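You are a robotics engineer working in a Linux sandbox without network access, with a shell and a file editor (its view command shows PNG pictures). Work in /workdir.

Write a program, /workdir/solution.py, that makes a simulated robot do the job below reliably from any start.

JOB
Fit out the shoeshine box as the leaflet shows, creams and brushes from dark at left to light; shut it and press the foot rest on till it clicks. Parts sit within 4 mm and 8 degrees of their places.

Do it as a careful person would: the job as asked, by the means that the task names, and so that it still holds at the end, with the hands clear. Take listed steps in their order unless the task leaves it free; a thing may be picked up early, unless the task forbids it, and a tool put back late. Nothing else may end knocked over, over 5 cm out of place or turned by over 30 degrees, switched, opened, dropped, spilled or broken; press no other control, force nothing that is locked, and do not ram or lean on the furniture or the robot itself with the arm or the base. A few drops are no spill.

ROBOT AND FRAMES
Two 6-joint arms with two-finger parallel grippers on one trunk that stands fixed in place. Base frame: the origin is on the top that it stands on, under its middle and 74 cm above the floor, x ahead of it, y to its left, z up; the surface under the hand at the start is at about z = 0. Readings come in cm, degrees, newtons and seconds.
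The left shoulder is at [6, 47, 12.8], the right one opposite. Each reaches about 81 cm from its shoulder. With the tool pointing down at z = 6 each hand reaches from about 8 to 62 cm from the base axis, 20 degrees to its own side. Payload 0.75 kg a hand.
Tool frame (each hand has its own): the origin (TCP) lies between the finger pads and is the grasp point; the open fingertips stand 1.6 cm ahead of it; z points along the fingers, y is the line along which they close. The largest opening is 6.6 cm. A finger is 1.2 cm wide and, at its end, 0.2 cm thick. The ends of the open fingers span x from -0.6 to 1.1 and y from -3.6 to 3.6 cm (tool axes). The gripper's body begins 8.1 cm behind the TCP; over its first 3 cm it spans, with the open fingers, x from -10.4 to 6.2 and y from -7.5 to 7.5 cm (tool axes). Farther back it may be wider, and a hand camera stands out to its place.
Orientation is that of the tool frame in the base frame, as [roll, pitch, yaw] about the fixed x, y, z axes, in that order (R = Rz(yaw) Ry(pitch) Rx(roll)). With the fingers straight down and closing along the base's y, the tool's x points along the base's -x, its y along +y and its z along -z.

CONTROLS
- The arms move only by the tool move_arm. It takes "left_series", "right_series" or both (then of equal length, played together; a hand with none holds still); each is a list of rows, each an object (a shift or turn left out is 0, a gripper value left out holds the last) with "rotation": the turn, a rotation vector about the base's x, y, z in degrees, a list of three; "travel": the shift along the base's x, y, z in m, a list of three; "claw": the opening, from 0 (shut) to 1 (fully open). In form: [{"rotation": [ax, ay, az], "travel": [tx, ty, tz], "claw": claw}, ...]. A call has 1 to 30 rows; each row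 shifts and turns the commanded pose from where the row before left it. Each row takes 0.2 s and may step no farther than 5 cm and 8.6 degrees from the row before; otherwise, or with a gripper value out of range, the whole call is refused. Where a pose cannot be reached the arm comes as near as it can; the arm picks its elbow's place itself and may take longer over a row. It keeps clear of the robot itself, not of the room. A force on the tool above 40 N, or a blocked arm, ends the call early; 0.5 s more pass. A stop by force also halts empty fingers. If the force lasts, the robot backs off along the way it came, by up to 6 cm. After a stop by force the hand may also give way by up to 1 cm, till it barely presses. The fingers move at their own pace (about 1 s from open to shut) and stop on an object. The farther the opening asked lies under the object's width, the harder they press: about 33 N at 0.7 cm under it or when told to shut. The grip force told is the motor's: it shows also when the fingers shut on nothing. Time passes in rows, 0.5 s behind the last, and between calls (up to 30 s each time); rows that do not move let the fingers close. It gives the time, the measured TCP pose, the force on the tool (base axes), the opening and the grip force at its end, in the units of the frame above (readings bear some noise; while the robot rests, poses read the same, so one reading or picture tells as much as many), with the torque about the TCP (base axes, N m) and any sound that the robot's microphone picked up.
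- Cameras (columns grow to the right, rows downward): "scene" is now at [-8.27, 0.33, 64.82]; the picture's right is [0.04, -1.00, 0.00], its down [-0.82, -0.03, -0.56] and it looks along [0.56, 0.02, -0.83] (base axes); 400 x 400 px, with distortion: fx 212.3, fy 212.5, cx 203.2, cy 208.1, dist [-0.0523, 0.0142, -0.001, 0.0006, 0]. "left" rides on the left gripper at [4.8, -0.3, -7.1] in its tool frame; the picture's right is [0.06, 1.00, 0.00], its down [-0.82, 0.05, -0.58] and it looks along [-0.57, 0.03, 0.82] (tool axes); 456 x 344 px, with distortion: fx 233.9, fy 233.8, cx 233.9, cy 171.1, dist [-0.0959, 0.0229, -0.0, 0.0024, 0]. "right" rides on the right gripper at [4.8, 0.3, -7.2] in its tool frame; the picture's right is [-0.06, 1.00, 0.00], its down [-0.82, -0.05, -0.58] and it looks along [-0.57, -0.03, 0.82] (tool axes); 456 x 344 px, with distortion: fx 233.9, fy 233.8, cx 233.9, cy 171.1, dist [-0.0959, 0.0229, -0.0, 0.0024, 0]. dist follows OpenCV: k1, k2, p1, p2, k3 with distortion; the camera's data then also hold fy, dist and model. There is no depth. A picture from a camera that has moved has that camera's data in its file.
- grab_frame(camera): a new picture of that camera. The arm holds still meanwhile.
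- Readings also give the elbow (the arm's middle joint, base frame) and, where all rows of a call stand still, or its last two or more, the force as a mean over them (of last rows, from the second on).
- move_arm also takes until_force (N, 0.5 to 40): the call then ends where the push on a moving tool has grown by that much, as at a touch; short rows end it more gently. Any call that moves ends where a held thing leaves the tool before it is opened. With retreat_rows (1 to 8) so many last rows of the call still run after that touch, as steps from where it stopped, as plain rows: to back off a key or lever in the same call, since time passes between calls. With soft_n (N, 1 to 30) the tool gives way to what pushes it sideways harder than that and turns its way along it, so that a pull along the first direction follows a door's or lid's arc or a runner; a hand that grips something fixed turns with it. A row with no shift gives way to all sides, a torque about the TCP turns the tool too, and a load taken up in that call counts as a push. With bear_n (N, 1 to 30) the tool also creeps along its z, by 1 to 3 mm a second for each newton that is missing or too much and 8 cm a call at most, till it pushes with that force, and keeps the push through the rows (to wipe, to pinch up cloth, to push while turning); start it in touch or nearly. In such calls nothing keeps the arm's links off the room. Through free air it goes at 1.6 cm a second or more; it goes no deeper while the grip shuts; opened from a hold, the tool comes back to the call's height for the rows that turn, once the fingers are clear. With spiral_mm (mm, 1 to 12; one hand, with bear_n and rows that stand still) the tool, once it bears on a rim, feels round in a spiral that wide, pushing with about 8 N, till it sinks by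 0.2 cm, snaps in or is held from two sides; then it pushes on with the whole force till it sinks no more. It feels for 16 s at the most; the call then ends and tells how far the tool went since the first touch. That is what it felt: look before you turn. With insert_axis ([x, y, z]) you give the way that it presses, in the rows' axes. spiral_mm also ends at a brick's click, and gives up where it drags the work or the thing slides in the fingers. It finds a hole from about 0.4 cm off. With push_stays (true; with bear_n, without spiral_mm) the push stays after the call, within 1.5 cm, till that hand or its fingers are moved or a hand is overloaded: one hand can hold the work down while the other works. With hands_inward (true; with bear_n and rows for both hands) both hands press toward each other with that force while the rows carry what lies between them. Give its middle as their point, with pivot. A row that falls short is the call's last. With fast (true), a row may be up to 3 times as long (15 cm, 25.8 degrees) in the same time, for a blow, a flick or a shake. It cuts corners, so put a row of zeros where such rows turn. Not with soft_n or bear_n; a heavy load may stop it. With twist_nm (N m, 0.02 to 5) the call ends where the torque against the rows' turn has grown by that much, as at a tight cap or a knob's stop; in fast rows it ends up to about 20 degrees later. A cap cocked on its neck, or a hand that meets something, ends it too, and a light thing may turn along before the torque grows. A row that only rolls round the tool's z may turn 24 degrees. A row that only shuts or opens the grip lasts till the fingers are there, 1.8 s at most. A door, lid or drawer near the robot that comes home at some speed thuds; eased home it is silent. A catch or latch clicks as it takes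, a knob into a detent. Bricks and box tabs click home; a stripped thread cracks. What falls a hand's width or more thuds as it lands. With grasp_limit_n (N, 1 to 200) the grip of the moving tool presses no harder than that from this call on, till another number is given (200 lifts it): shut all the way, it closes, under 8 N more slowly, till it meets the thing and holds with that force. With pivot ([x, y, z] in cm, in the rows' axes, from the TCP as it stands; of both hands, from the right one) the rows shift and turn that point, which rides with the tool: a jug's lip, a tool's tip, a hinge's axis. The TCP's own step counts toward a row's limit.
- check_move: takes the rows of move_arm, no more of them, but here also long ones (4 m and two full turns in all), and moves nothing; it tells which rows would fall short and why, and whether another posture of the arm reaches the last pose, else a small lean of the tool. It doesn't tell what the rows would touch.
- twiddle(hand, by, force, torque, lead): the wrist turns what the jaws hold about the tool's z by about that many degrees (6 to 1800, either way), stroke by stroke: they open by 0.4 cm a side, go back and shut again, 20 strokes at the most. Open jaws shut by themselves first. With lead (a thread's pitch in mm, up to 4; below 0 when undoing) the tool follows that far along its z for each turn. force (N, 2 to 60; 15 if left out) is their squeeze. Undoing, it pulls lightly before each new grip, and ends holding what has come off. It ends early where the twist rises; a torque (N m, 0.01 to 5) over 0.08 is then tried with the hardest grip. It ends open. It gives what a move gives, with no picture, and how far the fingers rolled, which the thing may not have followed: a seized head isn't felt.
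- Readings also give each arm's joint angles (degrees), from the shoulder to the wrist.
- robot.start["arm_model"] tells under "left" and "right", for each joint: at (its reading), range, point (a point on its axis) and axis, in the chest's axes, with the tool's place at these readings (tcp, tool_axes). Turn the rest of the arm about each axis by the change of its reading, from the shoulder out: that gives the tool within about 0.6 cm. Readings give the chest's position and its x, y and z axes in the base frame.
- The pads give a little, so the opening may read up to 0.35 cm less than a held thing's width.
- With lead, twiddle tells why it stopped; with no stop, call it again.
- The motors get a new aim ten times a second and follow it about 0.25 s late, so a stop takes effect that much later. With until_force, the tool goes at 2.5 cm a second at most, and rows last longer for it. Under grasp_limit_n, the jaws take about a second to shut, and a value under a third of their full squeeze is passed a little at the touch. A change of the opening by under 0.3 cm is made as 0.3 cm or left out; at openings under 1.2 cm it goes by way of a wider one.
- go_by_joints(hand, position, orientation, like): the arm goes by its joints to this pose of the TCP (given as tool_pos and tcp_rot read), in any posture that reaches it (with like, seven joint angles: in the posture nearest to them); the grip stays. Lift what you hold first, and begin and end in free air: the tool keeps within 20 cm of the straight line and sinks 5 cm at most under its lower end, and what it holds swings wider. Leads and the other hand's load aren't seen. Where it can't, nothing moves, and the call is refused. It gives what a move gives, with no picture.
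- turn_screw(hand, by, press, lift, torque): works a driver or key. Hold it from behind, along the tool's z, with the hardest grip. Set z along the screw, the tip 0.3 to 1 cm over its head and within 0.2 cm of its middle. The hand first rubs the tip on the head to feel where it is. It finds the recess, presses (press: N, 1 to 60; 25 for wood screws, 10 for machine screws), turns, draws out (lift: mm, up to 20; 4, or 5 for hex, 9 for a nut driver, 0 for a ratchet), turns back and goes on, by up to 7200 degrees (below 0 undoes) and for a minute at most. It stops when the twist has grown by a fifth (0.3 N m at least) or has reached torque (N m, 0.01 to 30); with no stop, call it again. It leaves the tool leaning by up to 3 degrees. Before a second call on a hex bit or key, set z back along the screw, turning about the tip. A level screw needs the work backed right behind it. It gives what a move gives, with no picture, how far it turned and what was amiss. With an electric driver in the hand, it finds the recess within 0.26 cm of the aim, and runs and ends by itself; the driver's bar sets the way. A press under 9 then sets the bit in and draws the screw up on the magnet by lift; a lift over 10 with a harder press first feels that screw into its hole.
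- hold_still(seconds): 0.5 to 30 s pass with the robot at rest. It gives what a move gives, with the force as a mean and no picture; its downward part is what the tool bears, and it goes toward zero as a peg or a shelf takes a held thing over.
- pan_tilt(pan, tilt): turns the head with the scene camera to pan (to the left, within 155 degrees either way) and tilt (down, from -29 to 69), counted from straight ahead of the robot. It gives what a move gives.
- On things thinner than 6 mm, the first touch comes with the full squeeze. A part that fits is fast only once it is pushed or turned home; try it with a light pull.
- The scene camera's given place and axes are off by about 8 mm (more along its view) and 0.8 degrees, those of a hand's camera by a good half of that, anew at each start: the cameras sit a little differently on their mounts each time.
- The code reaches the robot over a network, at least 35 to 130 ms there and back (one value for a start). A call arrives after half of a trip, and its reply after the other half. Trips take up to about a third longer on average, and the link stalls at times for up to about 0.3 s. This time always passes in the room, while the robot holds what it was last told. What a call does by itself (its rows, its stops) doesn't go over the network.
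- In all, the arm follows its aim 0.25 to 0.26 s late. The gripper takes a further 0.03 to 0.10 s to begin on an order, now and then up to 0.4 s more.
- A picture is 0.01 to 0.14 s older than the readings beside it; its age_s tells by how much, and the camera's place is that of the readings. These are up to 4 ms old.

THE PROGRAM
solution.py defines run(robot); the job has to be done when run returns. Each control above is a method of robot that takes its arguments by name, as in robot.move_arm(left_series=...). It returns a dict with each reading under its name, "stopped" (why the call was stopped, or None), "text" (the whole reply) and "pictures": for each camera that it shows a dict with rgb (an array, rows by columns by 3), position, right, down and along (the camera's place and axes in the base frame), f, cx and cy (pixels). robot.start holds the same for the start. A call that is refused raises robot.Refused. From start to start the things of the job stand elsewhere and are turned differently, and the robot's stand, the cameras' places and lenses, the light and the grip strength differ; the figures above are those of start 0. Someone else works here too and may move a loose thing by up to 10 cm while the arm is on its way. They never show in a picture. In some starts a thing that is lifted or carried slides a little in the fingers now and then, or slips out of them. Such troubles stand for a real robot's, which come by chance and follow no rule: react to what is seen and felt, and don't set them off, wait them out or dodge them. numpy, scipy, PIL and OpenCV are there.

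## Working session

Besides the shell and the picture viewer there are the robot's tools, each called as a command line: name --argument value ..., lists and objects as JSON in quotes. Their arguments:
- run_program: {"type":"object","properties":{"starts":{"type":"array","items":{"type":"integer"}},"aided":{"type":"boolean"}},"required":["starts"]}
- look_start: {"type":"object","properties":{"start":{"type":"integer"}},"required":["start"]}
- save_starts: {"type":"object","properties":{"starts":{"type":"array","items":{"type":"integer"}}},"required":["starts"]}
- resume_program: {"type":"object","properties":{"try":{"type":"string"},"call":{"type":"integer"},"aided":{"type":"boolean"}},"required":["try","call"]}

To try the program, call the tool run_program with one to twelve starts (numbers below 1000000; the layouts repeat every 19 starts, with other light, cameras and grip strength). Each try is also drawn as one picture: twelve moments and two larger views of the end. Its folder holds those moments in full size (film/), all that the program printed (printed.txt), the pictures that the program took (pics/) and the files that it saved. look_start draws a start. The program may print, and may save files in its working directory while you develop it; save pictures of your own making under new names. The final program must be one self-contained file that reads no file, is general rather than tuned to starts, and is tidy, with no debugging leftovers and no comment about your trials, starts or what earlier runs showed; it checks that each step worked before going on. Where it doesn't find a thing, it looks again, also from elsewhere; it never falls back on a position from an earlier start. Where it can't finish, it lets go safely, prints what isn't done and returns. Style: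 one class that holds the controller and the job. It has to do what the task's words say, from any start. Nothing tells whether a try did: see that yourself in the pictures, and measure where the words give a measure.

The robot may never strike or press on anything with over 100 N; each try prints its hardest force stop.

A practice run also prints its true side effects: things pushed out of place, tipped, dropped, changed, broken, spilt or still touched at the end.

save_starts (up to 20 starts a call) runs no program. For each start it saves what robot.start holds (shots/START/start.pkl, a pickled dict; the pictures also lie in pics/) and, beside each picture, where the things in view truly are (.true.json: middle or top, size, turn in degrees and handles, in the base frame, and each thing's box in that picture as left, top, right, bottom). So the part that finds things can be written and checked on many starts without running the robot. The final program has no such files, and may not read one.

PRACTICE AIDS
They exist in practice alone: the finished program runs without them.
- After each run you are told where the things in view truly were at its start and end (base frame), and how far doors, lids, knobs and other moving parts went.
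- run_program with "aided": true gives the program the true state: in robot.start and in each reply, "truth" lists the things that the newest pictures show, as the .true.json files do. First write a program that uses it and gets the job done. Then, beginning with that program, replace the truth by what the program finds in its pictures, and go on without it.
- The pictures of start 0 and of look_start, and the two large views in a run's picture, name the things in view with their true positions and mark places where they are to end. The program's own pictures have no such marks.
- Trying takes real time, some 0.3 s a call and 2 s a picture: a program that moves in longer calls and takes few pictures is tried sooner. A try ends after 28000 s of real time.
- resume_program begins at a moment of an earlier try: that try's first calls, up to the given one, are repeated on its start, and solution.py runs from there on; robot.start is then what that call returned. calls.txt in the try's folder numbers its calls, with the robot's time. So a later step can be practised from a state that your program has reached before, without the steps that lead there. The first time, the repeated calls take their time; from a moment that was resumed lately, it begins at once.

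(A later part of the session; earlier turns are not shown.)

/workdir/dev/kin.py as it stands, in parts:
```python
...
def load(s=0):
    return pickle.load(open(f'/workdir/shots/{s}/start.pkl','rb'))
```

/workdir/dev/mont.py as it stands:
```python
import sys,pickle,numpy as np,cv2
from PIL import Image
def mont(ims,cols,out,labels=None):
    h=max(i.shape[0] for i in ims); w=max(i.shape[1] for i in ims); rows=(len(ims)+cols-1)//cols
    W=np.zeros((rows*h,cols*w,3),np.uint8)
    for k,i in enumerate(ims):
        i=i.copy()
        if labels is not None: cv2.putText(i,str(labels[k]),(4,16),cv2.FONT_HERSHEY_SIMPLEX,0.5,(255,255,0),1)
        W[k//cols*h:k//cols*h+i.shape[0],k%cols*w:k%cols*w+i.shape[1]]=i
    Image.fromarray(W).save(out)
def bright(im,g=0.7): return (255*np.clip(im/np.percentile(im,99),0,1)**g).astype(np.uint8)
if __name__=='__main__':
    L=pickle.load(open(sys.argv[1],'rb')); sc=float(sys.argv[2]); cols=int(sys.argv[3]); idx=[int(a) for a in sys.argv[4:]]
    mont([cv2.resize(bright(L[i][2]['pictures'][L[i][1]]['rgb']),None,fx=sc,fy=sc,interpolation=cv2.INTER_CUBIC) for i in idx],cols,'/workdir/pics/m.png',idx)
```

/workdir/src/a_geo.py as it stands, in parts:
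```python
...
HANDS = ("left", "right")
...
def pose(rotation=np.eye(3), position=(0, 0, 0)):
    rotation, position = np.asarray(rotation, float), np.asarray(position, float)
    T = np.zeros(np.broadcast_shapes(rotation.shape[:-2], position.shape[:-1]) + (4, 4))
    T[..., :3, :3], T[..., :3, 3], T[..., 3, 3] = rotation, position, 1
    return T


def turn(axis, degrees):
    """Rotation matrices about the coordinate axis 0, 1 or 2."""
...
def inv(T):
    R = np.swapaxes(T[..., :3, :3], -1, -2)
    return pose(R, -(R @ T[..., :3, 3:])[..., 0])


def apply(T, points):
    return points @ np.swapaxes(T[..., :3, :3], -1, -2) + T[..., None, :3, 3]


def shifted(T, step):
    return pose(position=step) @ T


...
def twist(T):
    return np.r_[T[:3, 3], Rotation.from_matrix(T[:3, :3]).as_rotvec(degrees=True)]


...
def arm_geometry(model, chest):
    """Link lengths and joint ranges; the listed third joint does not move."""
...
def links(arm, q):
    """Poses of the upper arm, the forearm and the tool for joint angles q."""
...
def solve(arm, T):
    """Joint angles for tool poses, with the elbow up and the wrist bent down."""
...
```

```bash
cd /workdir/src; cat > ../dev/exp_head.py <<'E'
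import pickle,time
def setup(robot):
    st=robot.start; A={h:arm_geometry(st['arm_model'][h],np.array(st['chest position'])) for h in HANDS}
    rd=lambda r,h: pose(Rotation.from_euler('xyz',r[h+'_tcp_rot'],degrees=True).as_matrix(),r[h+'_tool_pos'])
    cmd={h:rd(st,h) for h in HANDS}; u={h:solve(A[h],cmd[h]) for h in HANDS}; q=dict(u); log=[]
    def send(U,tag,**kw):
        rows={}
        for h in U:
            rows[h+'_series']=[]
            for v in U[h]:
                T=links(A[h],v)[2]; rows[h+'_series'].append({'travel':((T[:3,3]-cmd[h][:3,3])/100).tolist(),'rotation':twist(T@inv(cmd[h]))[3:].tolist()}); cmd[h]=T; u[h]=v
        r=robot.move_arm(**rows,**kw)
        if r['stopped'] or 'reach' in r['text']: print(r['text'][:300])
        for h in HANDS: q[h]=solve(A[h],rd(r,h))
        log.append((tag,dict(u),dict(q),r))
    def go(Q,n): send({h:list(np.linspace(u[h],Q[h],n+1)[1:])+[Q[h]] for h in Q},'go')
    go({h:u[h]*[1,0,0,1,1,1]+[0,0,65,0,0,0] for h in HANDS},12)
    Q={'left':np.array([-30,38,45,10,85,40.]),'right':np.array([30,38,45,15,80,30.])}
    go({h:Q[h]*[1,0,0,1,1,1]+[0,0,65,0,0,0] for h in HANDS},28)
    go(Q,15)
    k={75:0,20:1}.get(int(st['left_tool_pos'][1]),2) if st['right_tool_pos'][0]<30 or st['left_tool_pos'][1]<50 else 2
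    return A,u,q,send,Q,log,k
E
cat a_geo.py ../dev/exp_head.py > ../solution.py; cat >> ../solution.py <<'E'
def run(robot):
    A,u,q,send,Q,log,k=setup(robot)
    T0={h:links(A[h],Q[h])[2] for h in HANDS}
    seq=np.r_[np.arange(0,30),np.arange(30,-10,-1),np.arange(-10,10)]
    for i in seq:
        if k==0: U={'left':solve(A['left'],shifted(T0['left'],Z*i*.1)),'right':solve(A['right'],shifted(T0['right'],X*i*.03))}
        if k==1: U={'left':Q['left']+i*.1*np.array([1,1,0,1,0,0]),'right':Q['right']+i*.1*np.array([0,0,1,0,0,1])}
        if k==2: U={'left':Q['left']+i*.1*np.array([0,0,0,0,1,0]),'right':Q['right']+i*.05*np.array([1,0,0,0,0,0])}
        send({h:[U[h]] for h in U},i)
    pickle.dump(log,open('log.pkl','wb'))
E
cat > ../dev/plot.py <<'E'
import numpy as np,cv2
from PIL import Image
COL=[(255,0,0),(0,160,0),(0,0,255),(200,140,0),(200,0,200),(0,170,170),(0,0,0)]
def plot(series,w=520,h=330,title='',lim=None,dash=None):
    im=np.full((h,w,3),255,np.uint8); al=np.concatenate([np.ravel(s) for s in series+(dash or [])]); lo,hi=lim or (al.min(),al.max()); hi+=1e-6
    st=10**np.floor(np.log10((hi-lo)/2))
    for v in np.arange(np.ceil(lo/st)*st,hi,st):
        y=int(h-10-(v-lo)/(hi-lo)*(h-20)); cv2.line(im,(0,y),(w,y),(225,225,225)); cv2.putText(im,'%.2g'%v,(0,y),0,.35,(0,0,0))
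    for grp,dots in((dash or [],0),(series,1)):
      for k,s in enumerate(grp):
        p=np.c_[25+np.arange(len(s))/len(s)*(w-30),h-10-(np.array(s)-lo)/(hi-lo)*(h-20)].astype(np.int32)
        cv2.polylines(im,[p],False,COL[k] if dots else tuple(int(c*.3+178) for c in COL[k]),1,cv2.LINE_AA)
        if dots:
            for a in p: cv2.circle(im,tuple(map(int,a)),1,COL[k],-1)
    cv2.putText(im,title,(40,12),0,.45,(0,0,0)); return im
def save(ims,cols,out='/workdir/pics/m.png'):
    while len(ims)%cols: ims.append(ims[0]*0+255)
    Image.fromarray(np.vstack([np.hstack(ims[i:i+cols]) for i in range(0,len(ims),cols)])).save(out)
E
```

```text
(no output)
```

run_program --starts '[0,1,2]'

```text
start 0: the program ran to its end; ended at 88 s after 93 calls; force stops 0; side effects: none; picture: runs/009_start0/film.png
truly, at the start (base frame, cm): long divider middle [63.0, -1.0, 2.9], turned 90.0 degrees; short divider middle [39.0, 21.0, 2.9], turned 90.0 degrees; short divider middle [39.0, 26.0, 2.9], turned 90.0 degrees; short divider middle [39.0, 31.0, 2.9], turned 90.0 degrees; black shoe cream middle [49.0, 30.5, 3.5], turned 90.0 degrees; brown shoe cream middle [49.0, 38.5, 3.5], turned 90.0 degrees; white shoe cream middle [49.0, 22.5, 3.5], turned 90.0 degrees; black shine brush middle [63.2, 37.5, 2.6], turned 90.0 degrees; cream shine brush middle [56.0, 37.5, 2.6], turned 90.0 degrees; round dauber middle [56.5, 21.0, 5.5], turned 90.0 degrees; round dauber middle [56.5, 27.0, 5.5], turned 90.0 degrees; shoe horn middle [39.0, 39.0, 6.2], turned 90.0 degrees; shoeshine lid middle [50.5, -29.8, 3.7], turned 180.0 degrees; foot rest middle [63.3, 23.1, 2.3], turned 90.0 degrees; shoeshine box leaflet middle [19.7, 5.7, 13.3], turned 84.0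 degrees; shoeshine box middle [47.0, -0.2, 4.6], turned 90.0 degrees
truly, at the end (base frame, cm): long divider middle [63.0, -1.0, 2.9], turned 90.0 degrees; short divider middle [39.0, 21.0, 2.9], turned 90.0 degrees; short divider middle [39.0, 26.0, 2.9], turned 90.0 degrees; short divider middle [39.0, 31.0, 2.9], turned 90.0 degrees; black shoe cream middle [49.0, 30.5, 3.5], turned 90.0 degrees; brown shoe cream middle [49.0, 38.5, 3.5], turned 90.0 degrees; white shoe cream middle [49.0, 22.5, 3.5], turned 90.0 degrees; black shine brush middle [63.2, 37.5, 2.6], turned 90.0 degrees; cream shine brush middle [56.0, 37.5, 2.6], turned 90.0 degrees; round dauber middle [56.5, 21.0, 5.5], turned 90.0 degrees; round dauber middle [56.5, 27.0, 5.5], turned 90.0 degrees; shoe horn middle [39.0, 39.0, 6.2], turned 90.0 degrees; shoeshine lid middle [50.5, -29.8, 3.7], turned 180.0 degrees; foot rest middle [63.3, 23.1, 2.3], turned 90.0 degrees; shoeshine box middle [47.0, -0.2, 4.6], turned 90.0 degrees; blue work board middle [50.5, 4.0, 1.6], turned 90.0 degrees

start 1: the program ran to its end; ended at 83 s after 93 calls; force stops 0; side effects: none; picture: runs/009_start1/film.png
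truly, at the start (base frame, cm): long divider middle [63.0, -1.0, 2.9], turned 90.0 degrees; short divider middle [39.0, 21.0, 2.9], turned 90.0 degrees; short divider middle [39.0, 26.0, 2.9], turned 90.0 degrees; short divider middle [39.0, 31.0, 2.9], turned 90.0 degrees; black shoe cream middle [49.0, 30.5, 3.5], turned 90.0 degrees; brown shoe cream middle [49.0, 38.5, 3.5], turned 90.0 degrees; white shoe cream middle [49.0, 22.5, 3.5], turned 90.0 degrees; black shine brush middle [63.2, 37.5, 2.6], turned 90.0 degrees; cream shine brush middle [56.0, 37.5, 2.6], turned 90.0 degrees; round dauber middle [56.5, 21.0, 5.5], turned 90.0 degrees; round dauber middle [56.5, 27.0, 5.5], turned 90.0 degrees; shoe horn middle [39.0, 39.0, 6.2], turned 90.0 degrees; shoeshine lid middle [50.5, -29.8, 3.7], turned 180.0 degrees; foot rest middle [63.3, 23.1, 2.3], turned 90.0 degrees; shoeshine box middle [47.0, -0.2, 4.6], turned 90.0 degrees; shoeshine box leaflet middle [19.6, 9.7, 13.3], turned 87.0 degrees
truly, at the end (base frame, cm): long divider middle [63.0, -1.0, 2.9], turned 90.0 degrees; short divider middle [39.0, 21.0, 2.9], turned 90.0 degrees; short divider middle [39.0, 26.0, 2.9], turned 90.0 degrees; short divider middle [39.0, 31.0, 2.9], turned 90.0 degrees; black shoe cream middle [49.0, 30.5, 3.5], turned 90.0 degrees; brown shoe cream middle [49.0, 38.5, 3.5], turned 90.0 degrees; white shoe cream middle [49.0, 22.5, 3.5], turned 90.0 degrees; black shine brush middle [63.2, 37.5, 2.6], turned 90.0 degrees; cream shine brush middle [56.0, 37.5, 2.6], turned 90.0 degrees; round dauber middle [56.5, 21.0, 5.5], turned 90.0 degrees; round dauber middle [56.5, 27.0, 5.5], turned 90.0 degrees; shoe horn middle [39.0, 39.0, 6.2], turned 90.0 degrees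; shoeshine lid middle [50.5, -29.8, 3.7], turned 180.0 degrees; foot rest middle [63.3, 23.1, 2.3], turned 90.0 degrees; shoeshine box middle [47.0, -0.2, 4.6], turned 90.0 degrees; blue work board middle [50.5, 4.0, 1.6], turned 90.0 degrees

start 2: the program ran to its end; ended at 85 s after 93 calls; force stops 0; side effects: none; picture: runs/009_start2/film.png
truly, at the start (base frame, cm): long divider middle [63.0, -1.0, 2.9], turned 90.0 degrees; short divider middle [39.0, 21.0, 2.9], turned 90.0 degrees; short divider middle [39.0, 26.0, 2.9], turned 90.0 degrees; short divider middle [39.0, 31.0, 2.9], turned 90.0 degrees; black shoe cream middle [49.0, 30.5, 3.5], turned 90.0 degrees; brown shoe cream middle [49.0, 38.5, 3.5], turned 90.0 degrees; white shoe cream middle [49.0, 22.5, 3.5], turned 90.0 degrees; black shine brush middle [63.2, 37.5, 2.6], turned 90.0 degrees; cream shine brush middle [56.0, 37.5, 2.6], turned 90.0 degrees; round dauber middle [56.5, 21.0, 5.5], turned 90.0 degrees; round dauber middle [56.5, 27.0, 5.5], turned 90.0 degrees; shoe horn middle [39.0, 39.0, 6.2], turned 90.0 degrees; shoeshine lid middle [50.5, -29.8, 3.7], turned 180.0 degrees; foot rest middle [63.3, 23.1, 2.3], turned 90.0 degrees; shoeshine box leaflet middle [20.1, -6.0, 13.3], turned 96.0 degrees; shoeshine box middle [47.0, -0.2, 4.6], turned 90.0 degrees
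truly, at the end (base frame, cm): long divider middle [63.0, -1.0, 2.9], turned 90.0 degrees; short divider middle [39.0, 21.0, 2.9], turned 90.0 degrees; short divider middle [39.0, 26.0, 2.9], turned 90.0 degrees; short divider middle [39.0, 31.0, 2.9], turned 90.0 degrees; black shoe cream middle [49.0, 30.5, 3.5], turned 90.0 degrees; brown shoe cream middle [49.0, 38.5, 3.5], turned 90.0 degrees; white shoe cream middle [49.0, 22.5, 3.5], turned 90.0 degrees; black shine brush middle [63.2, 37.5, 2.6], turned 90.0 degrees; cream shine brush middle [56.0, 37.5, 2.6], turned 90.0 degrees; round dauber middle [56.5, 21.0, 5.5], turned 90.0 degrees; round dauber middle [56.5, 27.0, 5.5], turned 90.0 degrees; shoe horn middle [39.0, 39.0, 6.2], turned 90.0 degrees; shoeshine lid middle [50.5, -29.8, 3.7], turned 180.0 degrees; foot rest middle [63.3, 23.1, 2.3], turned 90.0 degrees; shoeshine box middle [47.0, -0.2, 4.6], turned 90.0 degrees; blue work board middle [50.5, 4.0, 1.6], turned 90.0 degrees
```

```bash
cd /workdir/dev; cat > s3.py <<'E'
import sys,pickle; sys.path.insert(0,'../src')
from a_geo import *
from plot import *
ims=[]
for h in HANDS:
  for s in range(3):
    L=pickle.load(open(f'../runs/{sys.argv[1]}_start{s}/log.pkl','rb'))[3:]
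    U=np.array([u[h] for tag,u,q,r in L]); Q=np.array([q[h] for tag,u,q,r in L])
    ims.append(plot(list((Q-Q[0]).T),title=f'{s} {h} r g b orange magenta cyan',dash=list((U-U[0]).T)))
save(ims,3)
E
python3 s3.py 009
```

```text
(no output)
```

View /workdir/pics/m.png

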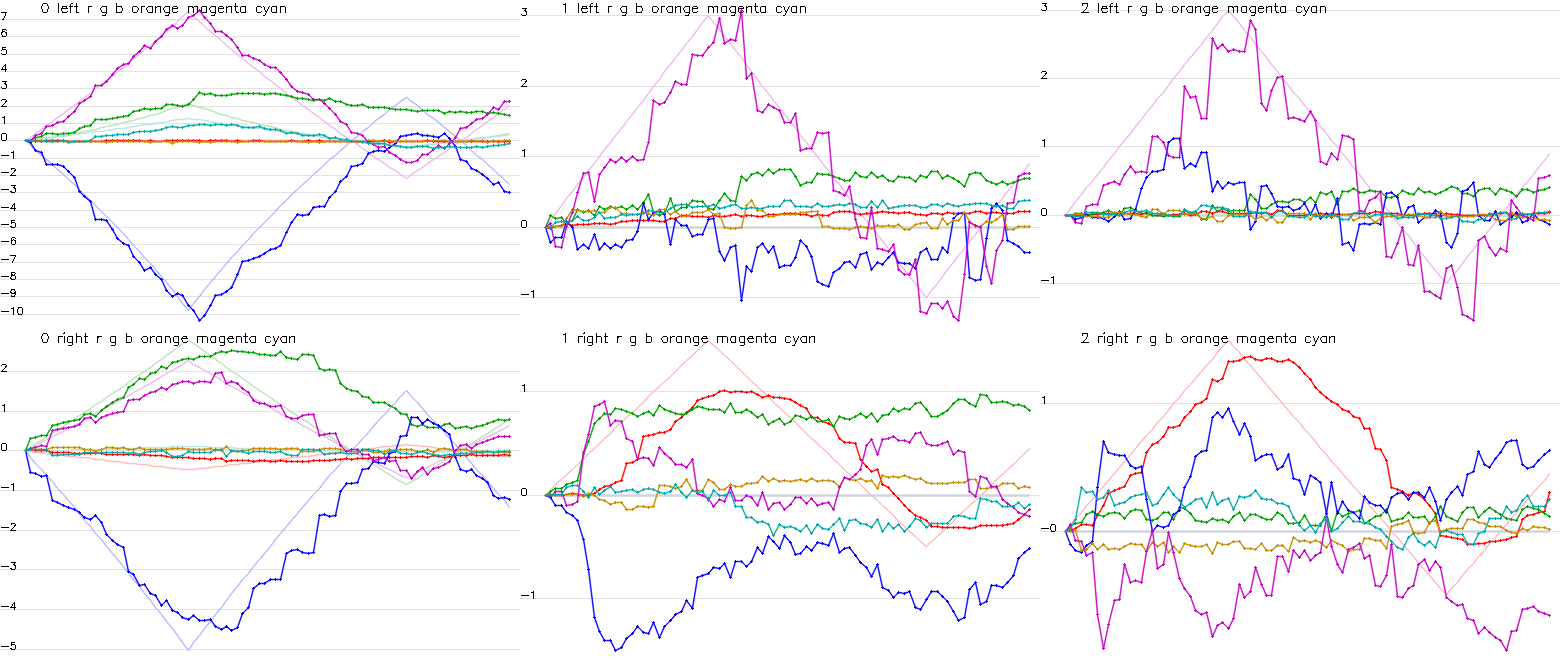

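```bash
cd /workdir/dev; cat > s4.py <<'E'
import sys,pickle; sys.path.insert(0,'../src')
from a_geo import *
from plot import *
st=pickle.load(open('../shots/0/start.pkl','rb')); A={h:arm_geometry(st['arm_model'][h],np.array(st['chest position'])) for h in HANDS}
ims=[]
for h in HANDS:
  for s in range(3):
    L=pickle.load(open(f'../runs/{sys.argv[1]}_start{s}/log.pkl','rb'))[3:]
    U=links(A[h],np.array([u[h] for tag,u,q,r in L]))[2]; Q=links(A[h],np.array([q[h] for tag,u,q,r in L]))[2]
    R=turn(2,L[0][1][h][0])
    e=np.array([np.r_[(b-a)[:3,3]@R*10,twist(b@inv(a))[3:]@R*3.5] for a,b in zip(U,Q)])
    ims.append(plot(list((e-e.mean(0)).T),title=f'{s} {h} mm radial,tang,z; rot*3.5'))
save(ims,3)
E
python3 s4.py 009
```

```text
(no output)
```

View /workdir/pics/m.png

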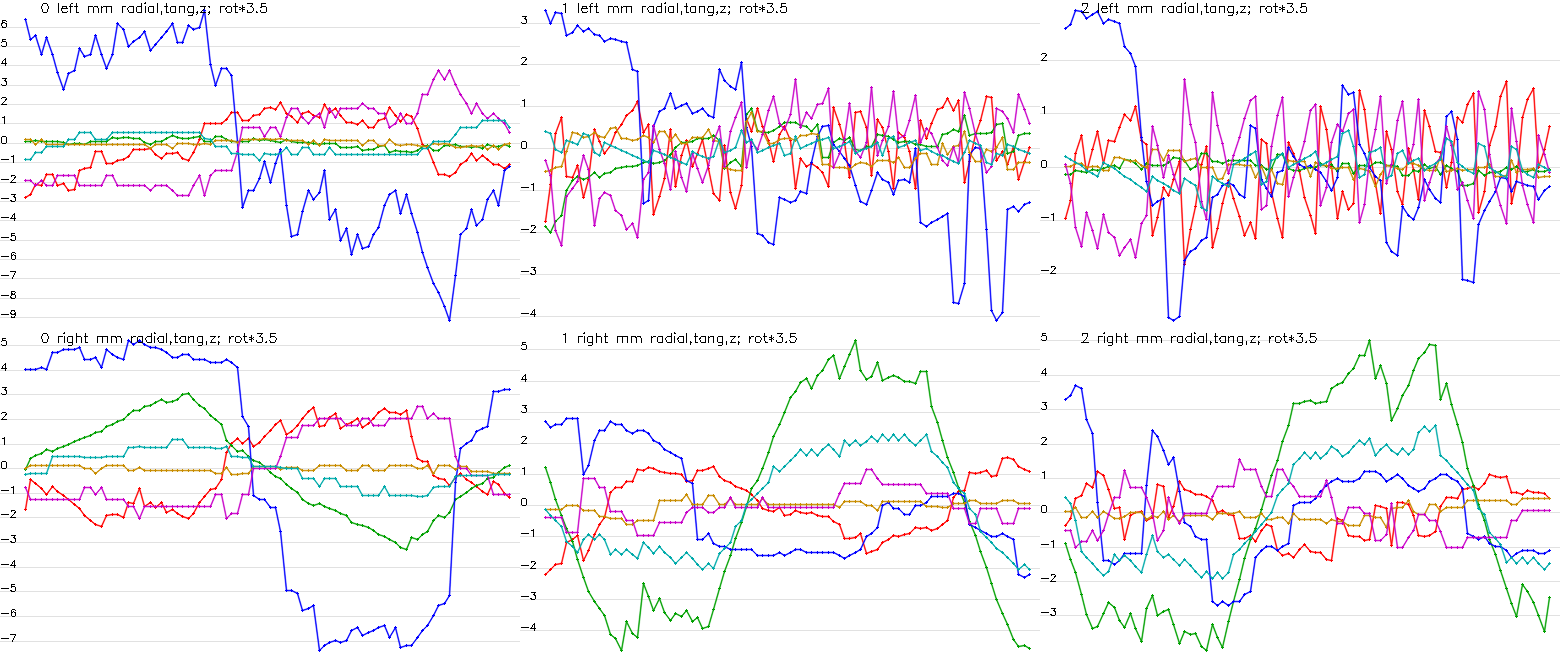

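```bash
cd /workdir/src; cat a_geo.py ../dev/exp_head.py > ../solution.py; cat >> ../solution.py <<'E'
def run(robot):
    A,u,q,send,Q,log,k=setup(robot)
    rs=np.random.RandomState(0); d=np.array([.25,.85,.7,.2,.3,.25]); fk=lambda h,v: links(A[h],v)[2]
    side={h:np.sign(u[h]-q[h]) for h in HANDS}; lead={h:u[h]-q[h]-side[h]*d*.7 for h in HANDS}
    def drive(P,tag,gain=1):
        U={}
        for h in P:
            U[h]=[]; last=q[h]
            for v in P[h]:
                side[h]=np.where(abs(v-last)>.1,np.sign(v-last),side[h]); last=v; U[h].append(v+lead[h]+side[h]*d*.7)
        send(U,tag)
        for h in P: lead[h]=lead[h]+gain*(u[h]-q[h]-side[h]*d*.7-lead[h])
    for trial in range(12):
        mode=trial%3; G={}
        for h,s in(('left',1),('right',-1)):
            lean=[0,30][trial//3%2]; R=turn(0,s*-lean)@turn(2,s*90 if lean else 0)@turn(1,180)
            G[h]=pose(R,(50+rs.randn(),s*(16-lean/3)+rs.randn(),19))
        P={h:list(np.linspace(q[h],solve(A[h],shifted(G[h],3*Z)),20)[1:]) for h in HANDS}
        drive(P,('go',))
        drive({h:[solve(A[h],shifted(G[h],z*Z)) for z in(2.6,2.2,1.8,1.5)] for h in HANDS},(trial,mode,-1,{h:shifted(G[h],1.5*Z) for h in G}))
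        ts={h:side[h][0] for h in HANDS}; zl=1.5
        for it,z in enumerate([1.2,.9,.6,.45,.3,.3,.3,0,-.6]):
            Gz={h:shifted(G[h],z*Z) for h in G}; tag=(trial,mode,it,Gz)
            if mode==0: drive({h:[solve(A[h],Gz[h])] for h in HANDS},tag,.7)
            else:
                U={}
                for h in HANDS:
                    T=fk(h,q[h]); C=fk(h,u[h]); e=(G[h][:3,3]+(zl-3)*Z)-apply(T@inv(G[h]),(G[h][:3,3]-3*Z)[None])[0]
                    t=turn(2,q[h][0])[:,1]; step=e*[.8,.8,.4]+(z-zl)*Z
                    if abs(e@t)>.04:
                        s=np.sign(e@t); step=step+t*(s-ts[h])*(.18 if mode==1 else .26); ts[h]=s
                    U[h]=[solve(A[h],shifted(C,step))]
                send(U,tag)
            zl=z
    pickle.dump(log,open('log.pkl','wb'))
E
cat > ../dev/s5.py <<'E'
import sys,pickle; sys.path.insert(0,'../src')
from a_geo import *
np.set_printoptions(precision=2,suppress=True,linewidth=220)
st=pickle.load(open('../shots/0/start.pkl','rb')); A={h:arm_geometry(st['arm_model'][h],np.array(st['chest position'])) for h in HANDS}
R={}
for s in sys.argv[2:]:
    L=pickle.load(open(f'../runs/{sys.argv[1]}_start{s}/log.pkl','rb'))
    for tag,u,q,r in L[3:]:
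        if len(tag)<4: continue
        for h in HANDS:
            T=links(A[h],q[h])[2]; G=tag[3][h]; p=G[:3,3]-3*Z; Rz=turn(2,q[h][0])
            e=np.r_[(apply(T@inv(G),p[None])[0]-p)@Rz*10,twist(T@inv(G))[3:]@Rz]; R.setdefault((tag[1],tag[2]),[]).append(e)
for k in sorted(R): print(k,np.sqrt((np.array(R[k])**2).mean(0)),np.abs(R[k]).max(0))
E
```

```text
(no output)
```

run_program --starts '[3,4]'

```text
start 3: the program crashed; ended at 21 s after 8 calls; force stops 0; side effects: none; picture: runs/010_start3/film.png
truly, at the start (base frame, cm): long divider middle [63.0, -1.0, 2.9], turned 90.0 degrees; short divider middle [39.0, 21.0, 2.9], turned 90.0 degrees; short divider middle [39.0, 26.0, 2.9], turned 90.0 degrees; short divider middle [39.0, 31.0, 2.9], turned 90.0 degrees; black shoe cream middle [49.0, 30.5, 3.5], turned 90.0 degrees; brown shoe cream middle [49.0, 38.5, 3.5], turned 90.0 degrees; white shoe cream middle [49.0, 22.5, 3.5], turned 90.0 degrees; black shine brush middle [63.2, 37.5, 2.6], turned 90.0 degrees; cream shine brush middle [56.0, 37.5, 2.6], turned 90.0 degrees; round dauber middle [56.5, 21.0, 5.5], turned 90.0 degrees; round dauber middle [56.5, 27.0, 5.5], turned 90.0 degrees; shoe horn middle [39.0, 39.0, 6.2], turned 90.0 degrees; shoeshine lid middle [50.5, -29.8, 3.7], turned 180.0 degrees; foot rest middle [63.3, 23.2, 2.3], turned 90.0 degrees; shoeshine box middle [47.0, -0.2, 4.6], turned 90.0 degrees; shoeshine box leaflet middle [19.4, 11.5, 13.3], turned 94.0 degrees
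truly, at the end (base frame, cm): long divider middle [63.0, -1.0, 2.9], turned 90.0 degrees; short divider middle [39.0, 21.0, 2.9], turned 90.0 degrees; short divider middle [39.0, 26.0, 2.9], turned 90.0 degrees; short divider middle [39.0, 31.0, 2.9], turned 90.0 degrees; black shoe cream middle [49.0, 30.5, 3.5], turned 90.0 degrees; brown shoe cream middle [49.0, 38.5, 3.5], turned 90.0 degrees; white shoe cream middle [49.0, 22.5, 3.5], turned 90.0 degrees; black shine brush middle [63.2, 37.5, 2.6], turned 90.0 degrees; cream shine brush middle [56.0, 37.5, 2.6], turned 90.0 degrees; round dauber middle [56.5, 21.0, 5.5], turned 90.0 degrees; round dauber middle [56.5, 27.0, 5.5], turned 90.0 degrees; shoe horn middle [39.0, 39.0, 6.2], turned 90.0 degrees; shoeshine lid middle [50.5, -29.8, 3.7], turned 180.0 degrees; foot rest middle [63.3, 23.2, 2.3], turned 90.0 degrees; shoeshine box middle [47.0, -0.2, 4.6], turned 90.0 degrees; blue work board middle [50.5, 4.0, 1.6], turned 90.0 degrees
Traceback (most recent call last):
  File "solution.py", line 170, in run
    if mode==0: drive({h:[solve(A[h],Gz[h])] for h in HANDS},tag,.7)
                ~~~~~^^^^^^^^^^^^^^^^^^^^^^^^^^^^^^^^^^^^^^^^^^^^^^^
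  File "solution.py", line 157, in drive
    send(U,tag)
    ~~~~^^^^^^^
  File "solution.py", line 136, in send
    r=robot.move_arm(**rows,**kw)
Refused: row 1 steps farther than a row can; nothing moved

start 4: the program crashed; ended at 21 s after 8 calls; force stops 0; side effects: none; picture: runs/010_start4/film.png
truly, at the start (base frame, cm): long divider middle [63.0, -1.0, 2.9], turned 90.0 degrees; short divider middle [39.0, 21.0, 2.9], turned 90.0 degrees; short divider middle [39.0, 26.0, 2.9], turned 90.0 degrees; short divider middle [39.0, 31.0, 2.9], turned 90.0 degrees; black shoe cream middle [49.0, 30.5, 3.5], turned 90.0 degrees; brown shoe cream middle [49.0, 38.5, 3.5], turned 90.0 degrees; white shoe cream middle [49.0, 22.5, 3.5], turned 90.0 degrees; black shine brush middle [63.2, 37.5, 2.6], turned 90.0 degrees; cream shine brush middle [56.0, 37.5, 2.6], turned 90.0 degrees; round dauber middle [56.5, 21.0, 5.5], turned 90.0 degrees; round dauber middle [56.5, 27.0, 5.5], turned 90.0 degrees; shoe horn middle [39.0, 39.0, 6.2], turned 90.0 degrees; shoeshine lid middle [50.5, -29.8, 3.7], turned 180.0 degrees; foot rest middle [63.3, 23.1, 2.3], turned 90.0 degrees; shoeshine box middle [47.0, -0.2, 4.6], turned 90.0 degrees; shoeshine box leaflet middle [18.6, 9.5, 13.3], turned 91.0 degrees
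truly, at the end (base frame, cm): long divider middle [63.0, -1.0, 2.9], turned 90.0 degrees; short divider middle [39.0, 21.0, 2.9], turned 90.0 degrees; short divider middle [39.0, 26.0, 2.9], turned 90.0 degrees; short divider middle [39.0, 31.0, 2.9], turned 90.0 degrees; black shoe cream middle [49.0, 30.5, 3.5], turned 90.0 degrees; brown shoe cream middle [49.0, 38.5, 3.5], turned 90.0 degrees; white shoe cream middle [49.0, 22.5, 3.5], turned 90.0 degrees; black shine brush middle [63.2, 37.5, 2.6], turned 90.0 degrees; cream shine brush middle [56.0, 37.5, 2.6], turned 90.0 degrees; round dauber middle [56.5, 21.0, 5.5], turned 90.0 degrees; round dauber middle [56.5, 27.0, 5.5], turned 90.0 degrees; shoe horn middle [39.0, 39.0, 6.2], turned 90.0 degrees; shoeshine lid middle [50.5, -29.8, 3.7], turned 180.0 degrees; foot rest middle [63.3, 23.1, 2.3], turned 90.0 degrees; shoeshine box middle [47.0, -0.2, 4.6], turned 90.0 degrees; blue work board middle [50.5, 4.0, 1.6], turned 90.0 degrees
clock: 17.7
left_tool_pos: [51.49, 17.55, 19.64]
left_tcp_rot: [178.1, 0.9, 173.0]
left_wrist_force: [4.0, -3.1, 0.2]
left_ft_torque: [0.06, 0.01, -0.04]
left_gripper_width: 6.6
left_gripper_force: 0.1
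left_joint angles: [33.7, 49.1, 0.0, 18.0, -2.3, 113.0, 25.8]
left_elbow: [28.09, 32.31, 27.9]
lef
Traceback (most recent call last):
  File "solution.py", line 170, in run
    if mode==0: drive({h:[solve(A[h],Gz[h])] for h in HANDS},tag,.7)
                ~~~~~^^^^^^^^^^^^^^^^^^^^^^^^^^^^^^^^^^^^^^^^^^^^^^^
  File "solution.py", line 157, in drive
    send(U,tag)
    ~~~~^^^^^^^
  File "solution.py", line 136, in send
    r=robot.move_arm(**rows,**kw)
Refused: row 1 steps farther than a row can; nothing moved
```

```bash
cd /workdir/dev; python3 s5.py 010 3 4
```

```text
Traceback (most recent call last):
  File "/workdir/dev/s5.py", line 7, in <module>
    L=pickle.load(open(f'../runs/{sys.argv[1]}_start{s}/log.pkl','rb'))
                  ~~~~^^^^^^^^^^^^^^^^^^^^^^^^^^^^^^^^^^^^^^^^^^^^^^^^
FileNotFoundError: [Errno 2] No such file or directory: '../runs/010_start3/log.pkl'
```

```bash
cd /workdir; sed -i 's/G\[h\]=pose(R,(50+rs.randn(),s\*(16-lean\/3)+rs.randn(),19))/G[h]=pose(R,(45+lean\/10+.5*rs.randn(),s*(14.5-lean\/3)+.5*rs.randn(),15))/' solution.py; cd dev; python3 - <<'E'
import sys,pickle; sys.path.insert(0,'../src')
from a_geo import *
st=pickle.load(open('../shots/0/start.pkl','rb')); A={h:arm_geometry(st['arm_model'][h],np.array(st['chest position'])) for h in HANDS}
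for h,s in(('left',1),('right',-1)):
  for lean in (0,30):
    R=turn(0,s*-lean)@turn(2,s*90 if lean else 0)@turn(1,180); print(solve(A[h],pose(R,(45+lean/10,s*(14.5-lean/3),18))).round())
E
```

```text
[-40.  32.  53.   0.  95. -40.]
[ -38.   38.   47.  -24.   77. -126.]
[40. 32. 53. -0. 95. 40.]
[ 38.  38.  47.  24.  77. 126.]
```

run_program --starts '[2,5]'

```text
start 2: the program ran to its end; ended at 171 s after 135 calls; force stops 0; side effects: none; picture: runs/011_start2/film.png
truly, at the start (base frame, cm): long divider middle [63.0, -1.0, 2.9], turned 90.0 degrees; short divider middle [39.0, 21.0, 2.9], turned 90.0 degrees; short divider middle [39.0, 26.0, 2.9], turned 90.0 degrees; short divider middle [39.0, 31.0, 2.9], turned 90.0 degrees; black shoe cream middle [49.0, 30.5, 3.5], turned 90.0 degrees; brown shoe cream middle [49.0, 38.5, 3.5], turned 90.0 degrees; white shoe cream middle [49.0, 22.5, 3.5], turned 90.0 degrees; black shine brush middle [63.2, 37.5, 2.6], turned 90.0 degrees; cream shine brush middle [56.0, 37.5, 2.6], turned 90.0 degrees; round dauber middle [56.5, 21.0, 5.5], turned 90.0 degrees; round dauber middle [56.5, 27.0, 5.5], turned 90.0 degrees; shoe horn middle [39.0, 39.0, 6.2], turned 90.0 degrees; shoeshine lid middle [50.5, -29.8, 3.7], turned 180.0 degrees; foot rest middle [63.3, 23.1, 2.3], turned 90.0 degrees; shoeshine box leaflet middle [20.1, -6.0, 13.3], turned 96.0 degrees; shoeshine box middle [47.0, -0.2, 4.6], turned 90.0 degrees
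truly, at the end (base frame, cm): long divider middle [63.0, -1.0, 2.9], turned 90.0 degrees; short divider middle [39.0, 21.0, 2.9], turned 90.0 degrees; short divider middle [39.0, 26.0, 2.9], turned 90.0 degrees; short divider middle [39.0, 31.0, 2.9], turned 90.0 degrees; black shoe cream middle [49.0, 30.5, 3.5], turned 90.0 degrees; brown shoe cream middle [49.0, 38.5, 3.5], turned 90.0 degrees; white shoe cream middle [49.0, 22.5, 3.5], turned 90.0 degrees; black shine brush middle [63.2, 37.5, 2.6], turned 90.0 degrees; cream shine brush middle [56.0, 37.5, 2.6], turned 90.0 degrees; round dauber middle [56.5, 21.0, 5.5], turned 90.0 degrees; round dauber middle [56.5, 27.0, 5.5], turned 90.0 degrees; shoe horn middle [39.0, 39.0, 6.2], turned 90.0 degrees; shoeshine lid middle [50.5, -29.8, 3.7], turned 180.0 degrees; foot rest middle [63.3, 23.1, 2.3], turned 90.0 degrees; shoeshine box middle [47.0, -0.2, 4.6], turned 90.0 degrees; blue work board middle [50.5, 4.0, 1.6], turned 90.0 degrees

start 5: the program ran to its end; ended at 169 s after 135 calls; force stops 0; side effects: none; picture: runs/011_start5/film.png
truly, at the start (base frame, cm): long divider middle [63.0, -1.0, 2.9], turned 90.0 degrees; short divider middle [39.0, 21.0, 2.9], turned 90.0 degrees; short divider middle [39.0, 26.0, 2.9], turned 90.0 degrees; short divider middle [39.0, 31.0, 2.9], turned 90.0 degrees; black shoe cream middle [49.0, 30.5, 3.5], turned 90.0 degrees; brown shoe cream middle [49.0, 38.5, 3.5], turned 90.0 degrees; white shoe cream middle [49.0, 22.5, 3.5], turned 90.0 degrees; black shine brush middle [63.2, 37.5, 2.6], turned 90.0 degrees; cream shine brush middle [56.0, 37.5, 2.6], turned 90.0 degrees; round dauber middle [56.5, 21.0, 5.5],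 turned 90.0 degrees; round dauber middle [56.5, 27.0, 5.5], turned 90.0 degrees; shoe horn middle [39.0, 39.0, 6.2], turned 90.0 degrees; shoeshine lid middle [50.5, -29.8, 3.7], turned 180.0 degrees; foot rest middle [63.3, 23.1, 2.3], turned 90.0 degrees; shoeshine box leaflet middle [20.6, 4.3, 13.3], turned 86.0 degrees; shoeshine box middle [47.0, -0.2, 4.6], turned 90.0 degrees
truly, at the end (base frame, cm): long divider middle [63.0, -1.0, 2.9], turned 90.0 degrees; short divider middle [39.0, 21.0, 2.9], turned 90.0 degrees; short divider middle [39.0, 26.0, 2.9], turned 90.0 degrees; short divider middle [39.0, 31.0, 2.9], turned 90.0 degrees; black shoe cream middle [49.0, 30.5, 3.5], turned 90.0 degrees; brown shoe cream middle [49.0, 38.5, 3.5], turned 90.0 degrees; white shoe cream middle [49.0, 22.5, 3.5], turned 90.0 degrees; black shine brush middle [63.2, 37.5, 2.6], turned 90.0 degrees; cream shine brush middle [56.0, 37.5, 2.6], turned 90.0 degrees; round dauber middle [56.5, 21.0, 5.5], turned 90.0 degrees; round dauber middle [56.5, 27.0, 5.5], turned 90.0 degrees; shoe horn middle [39.0, 39.0, 6.2], turned 90.0 degrees; shoeshine lid middle [50.5, -29.8, 3.7], turned 180.0 degrees; foot rest middle [63.3, 23.1, 2.3], turned 90.0 degrees; shoeshine box middle [47.0, -0.2, 4.6], turned 90.0 degrees; blue work board middle [50.5, 4.0, 1.6], turned 90.0 degrees
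```

```bash
cd /workdir/dev; python3 s5.py 011 2 5
```

```text
(0, -1) [1.98 1.61 4.47 0.21 0.61 0.42] [4.09 3.13 8.63 0.4  1.02 0.7 ]
(0, 0) [0.74 1.31 2.81 0.21 0.29 0.2 ] [1.81 2.1  5.9  0.48 0.56 0.4 ]
(0, 1) [0.61 1.03 1.65 0.13 0.18 0.18] [1.31 1.86 3.28 0.23 0.5  0.4 ]
(0, 2) [0.86 0.91 1.87 0.16 0.17 0.14] [1.81 1.81 4.38 0.35 0.45 0.4 ]
(0, 3) [0.52 0.9  1.98 0.15 0.12 0.12] [0.92 2.53 4.03 0.29 0.22 0.2 ]
(0, 4) [0.73 1.11 1.57 0.13 0.24 0.16] [1.85 3.15 2.77 0.22 0.53 0.4 ]
(0, 5) [1.03 0.85 1.98 0.13 0.26 0.21] [2.46 1.52 4.43 0.34 0.47 0.5 ]
(0, 6) [1.34 0.96 1.86 0.17 0.32 0.21] [2.53 1.89 3.47 0.32 0.6  0.45]
(0, 7) [0.96 0.68 2.17 0.18 0.25 0.19] [1.89 1.13 4.49 0.35 0.64 0.35]
(0, 8) [0.53 1.01 1.35 0.11 0.11 0.19] [1.14 2.99 3.03 0.16 0.22 0.5 ]
(1, -1) [1.51 3.24 4.81 0.28 0.54 0.4 ] [ 4.36  6.88 12.56  0.5   1.31  1.25]
(1, 0) [1.21 2.52 3.63 0.31 0.57 0.57] [3.56 4.4  9.56 0.56 1.37 1.2 ]
(1, 1) [0.75 0.86 2.64 0.31 0.63 0.58] [1.7  2.02 6.5  0.53 1.59 1.2 ]
(1, 2) [0.58 0.46 2.2  0.3  0.6  0.63] [1.39 1.   5.93 0.58 1.51 1.25]
(1, 3) [0.44 0.55 1.32 0.32 0.6  0.65] [1.22 0.93 2.7  0.58 1.45 1.4 ]
(1, 4) [0.92 0.67 1.22 0.33 0.54 0.62] [2.41 1.43 1.93 0.64 1.31 1.55]
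(1, 5) [1.35 0.69 1.14 0.33 0.51 0.58] [3.04 1.45 1.87 0.61 1.23 1.45]
(1, 6) [1.12 0.64 2.73 0.33 0.6  0.55] [1.92 1.53 8.94 0.61 1.23 1.4 ]
(1, 7) [1.01 0.42 4.68 0.34 0.79 0.56] [ 2.62  1.12 12.24  0.69  1.53  1.45]
(1, 8) [1.31 0.39 4.17 0.34 0.92 0.57] [2.57 0.97 7.41 0.69 2.01 1.55]
(2, -1) [1.8  3.58 6.61 0.23 0.79 0.55] [ 5.03  6.03 13.67  0.65  1.57  1.25]
(2, 0) [0.66 0.88 5.17 0.26 0.8  0.63] [ 1.39  2.1  11.06  0.71  1.53  1.5 ]
(2, 1) [0.64 0.74 4.11 0.26 0.93 0.73] [2.11 1.42 8.46 0.71 1.97 1.95]
(2, 2) [0.63 0.44 2.8  0.26 0.95 0.71] [1.32 0.91 4.9  0.71 1.84 1.9 ]
(2, 3) [0.6  0.56 2.12 0.27 0.97 0.72] [1.09 1.39 4.45 0.72 1.93 1.9 ]
(2, 4) [0.92 0.43 1.84 0.27 1.05 0.7 ] [2.09 1.09 3.95 0.72 2.07 1.8 ]
(2, 5) [0.83 0.56 1.33 0.27 1.   0.69] [1.55 1.09 3.23 0.72 1.79 1.8 ]
(2, 6) [0.73 0.52 1.99 0.26 0.99 0.67] [1.36 1.12 5.84 0.69 1.82 1.55]
(2, 7) [1.31 0.7  3.3  0.28 0.99 0.67] [3.28 1.35 6.64 0.76 1.82 1.5 ]
(2, 8) [1.55 0.72 4.76 0.27 1.25 0.66] [ 3.25  1.45 10.62  0.64  2.11  1.55]
```

```bash
cd /workdir
cd dev; cat f2.py; python3 - <<'E'
import pickle,numpy as np,cv2
from mont import mont
L=pickle.load(open('../runs/007_start0/log.pkl','rb'))
ims=[]
for t,c,r in L:
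    if t and t[0]=='roll':
        im=r['pictures'][c]['rgb'].astype(float); ims.append(cv2.resize((255*np.clip(im/160,0,1)**.5).astype(np.uint8)[0:200,90:370],None,fx=1.8,fy=1.8,interpolation=cv2.INTER_CUBIC))
mont([ims[i] for i in(0,1,2,3,4,6)],3,'../pics/m.png')
E
```

```text
from g2 import *
from kin import Arm
L7=pickle.load(open('../runs/007_start0/log.pkl','rb'))
A=Arm(load(0),'right')
Q={0:([42.5, 20.4, 0.0, 78.3, 11.3, 47.4, 121.9],6.6),1:([42.5, 20.4, 0.0, 78.9, 12.5, 46.5, 76.0],6.6),2:([42.4, 20.4, 0.0, 79.2, 14.0, 46.5, 29.5],6.6),3:([42.2, 20.6, 0.0, 78.6, 15.1, 48.0, -16.2],6.6),4:([42.2, 21.1, 0.0, 77.5, 14.7, 49.6, -60.9],6.6),10:([42.0, 21.2, 0.0, 77.2, 14.8, 49.6, -61.2],0),11:([42.0, 21.3, 0.0, 77.7, 15.1, 48.2, -17.1],0),12:([42.0, 21.2, 0.0, 78.5, 14.4, 46.8, 28.7],0)}
S=box(dz=3,dw=5.5,so=1.95,hx=3.2)
c=getcam(0,L7)
th,q,sd,E=fit([(c,lambda th:[(S,inv(about(c.tcp,th)@c.T)@Tb,1)])],[.5,.5,.5,1,1,1],[0,0,0,2,-2,-.7]); print(th,q)
Tc=about(c.tcp,th)@c.T
ims=[]
for i in [0,1,2,3,4,11]:
    c=getcam(i,L7); p,R=A.fk(Q[i][0]); w=Q[i][1]
    T0=inv(Tc)@about(p,np.array([.15,.25,-.35,.9,.9,-1.7]))@pose(R,p)
    F=[finger(1,w),finger(-1,w)]
    t,q,sd,E=fit([(c,lambda th:[(F,T0@about(np.zeros(3),th),1)])],[.3,.3,.3,.5,.5,.5],coarse=12); T=T0@about(np.zeros(3),t); print(t,q)
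    X=[cub(-2,2,-7.5,7.5,-10.3,-8.1,3)]; Y=[cub(-10.4,-6,-2.3,2.3,-12,-8.1,3)]; Z=[cub(3.5,6.2,-1.5,1.5,-9,-6.5,3)]
    ims.append(crop(c.rgb,160,40,360,240,3,0,[(edges(c,s,T,[(s,T)])['uv'],col) for s,col in[(F,(0,255,0)),(X,(255,0,0)),(Y,(0,255,255)),(Z,(255,255,0))]]))
mont(ims,3,'../pics/m.png')
```

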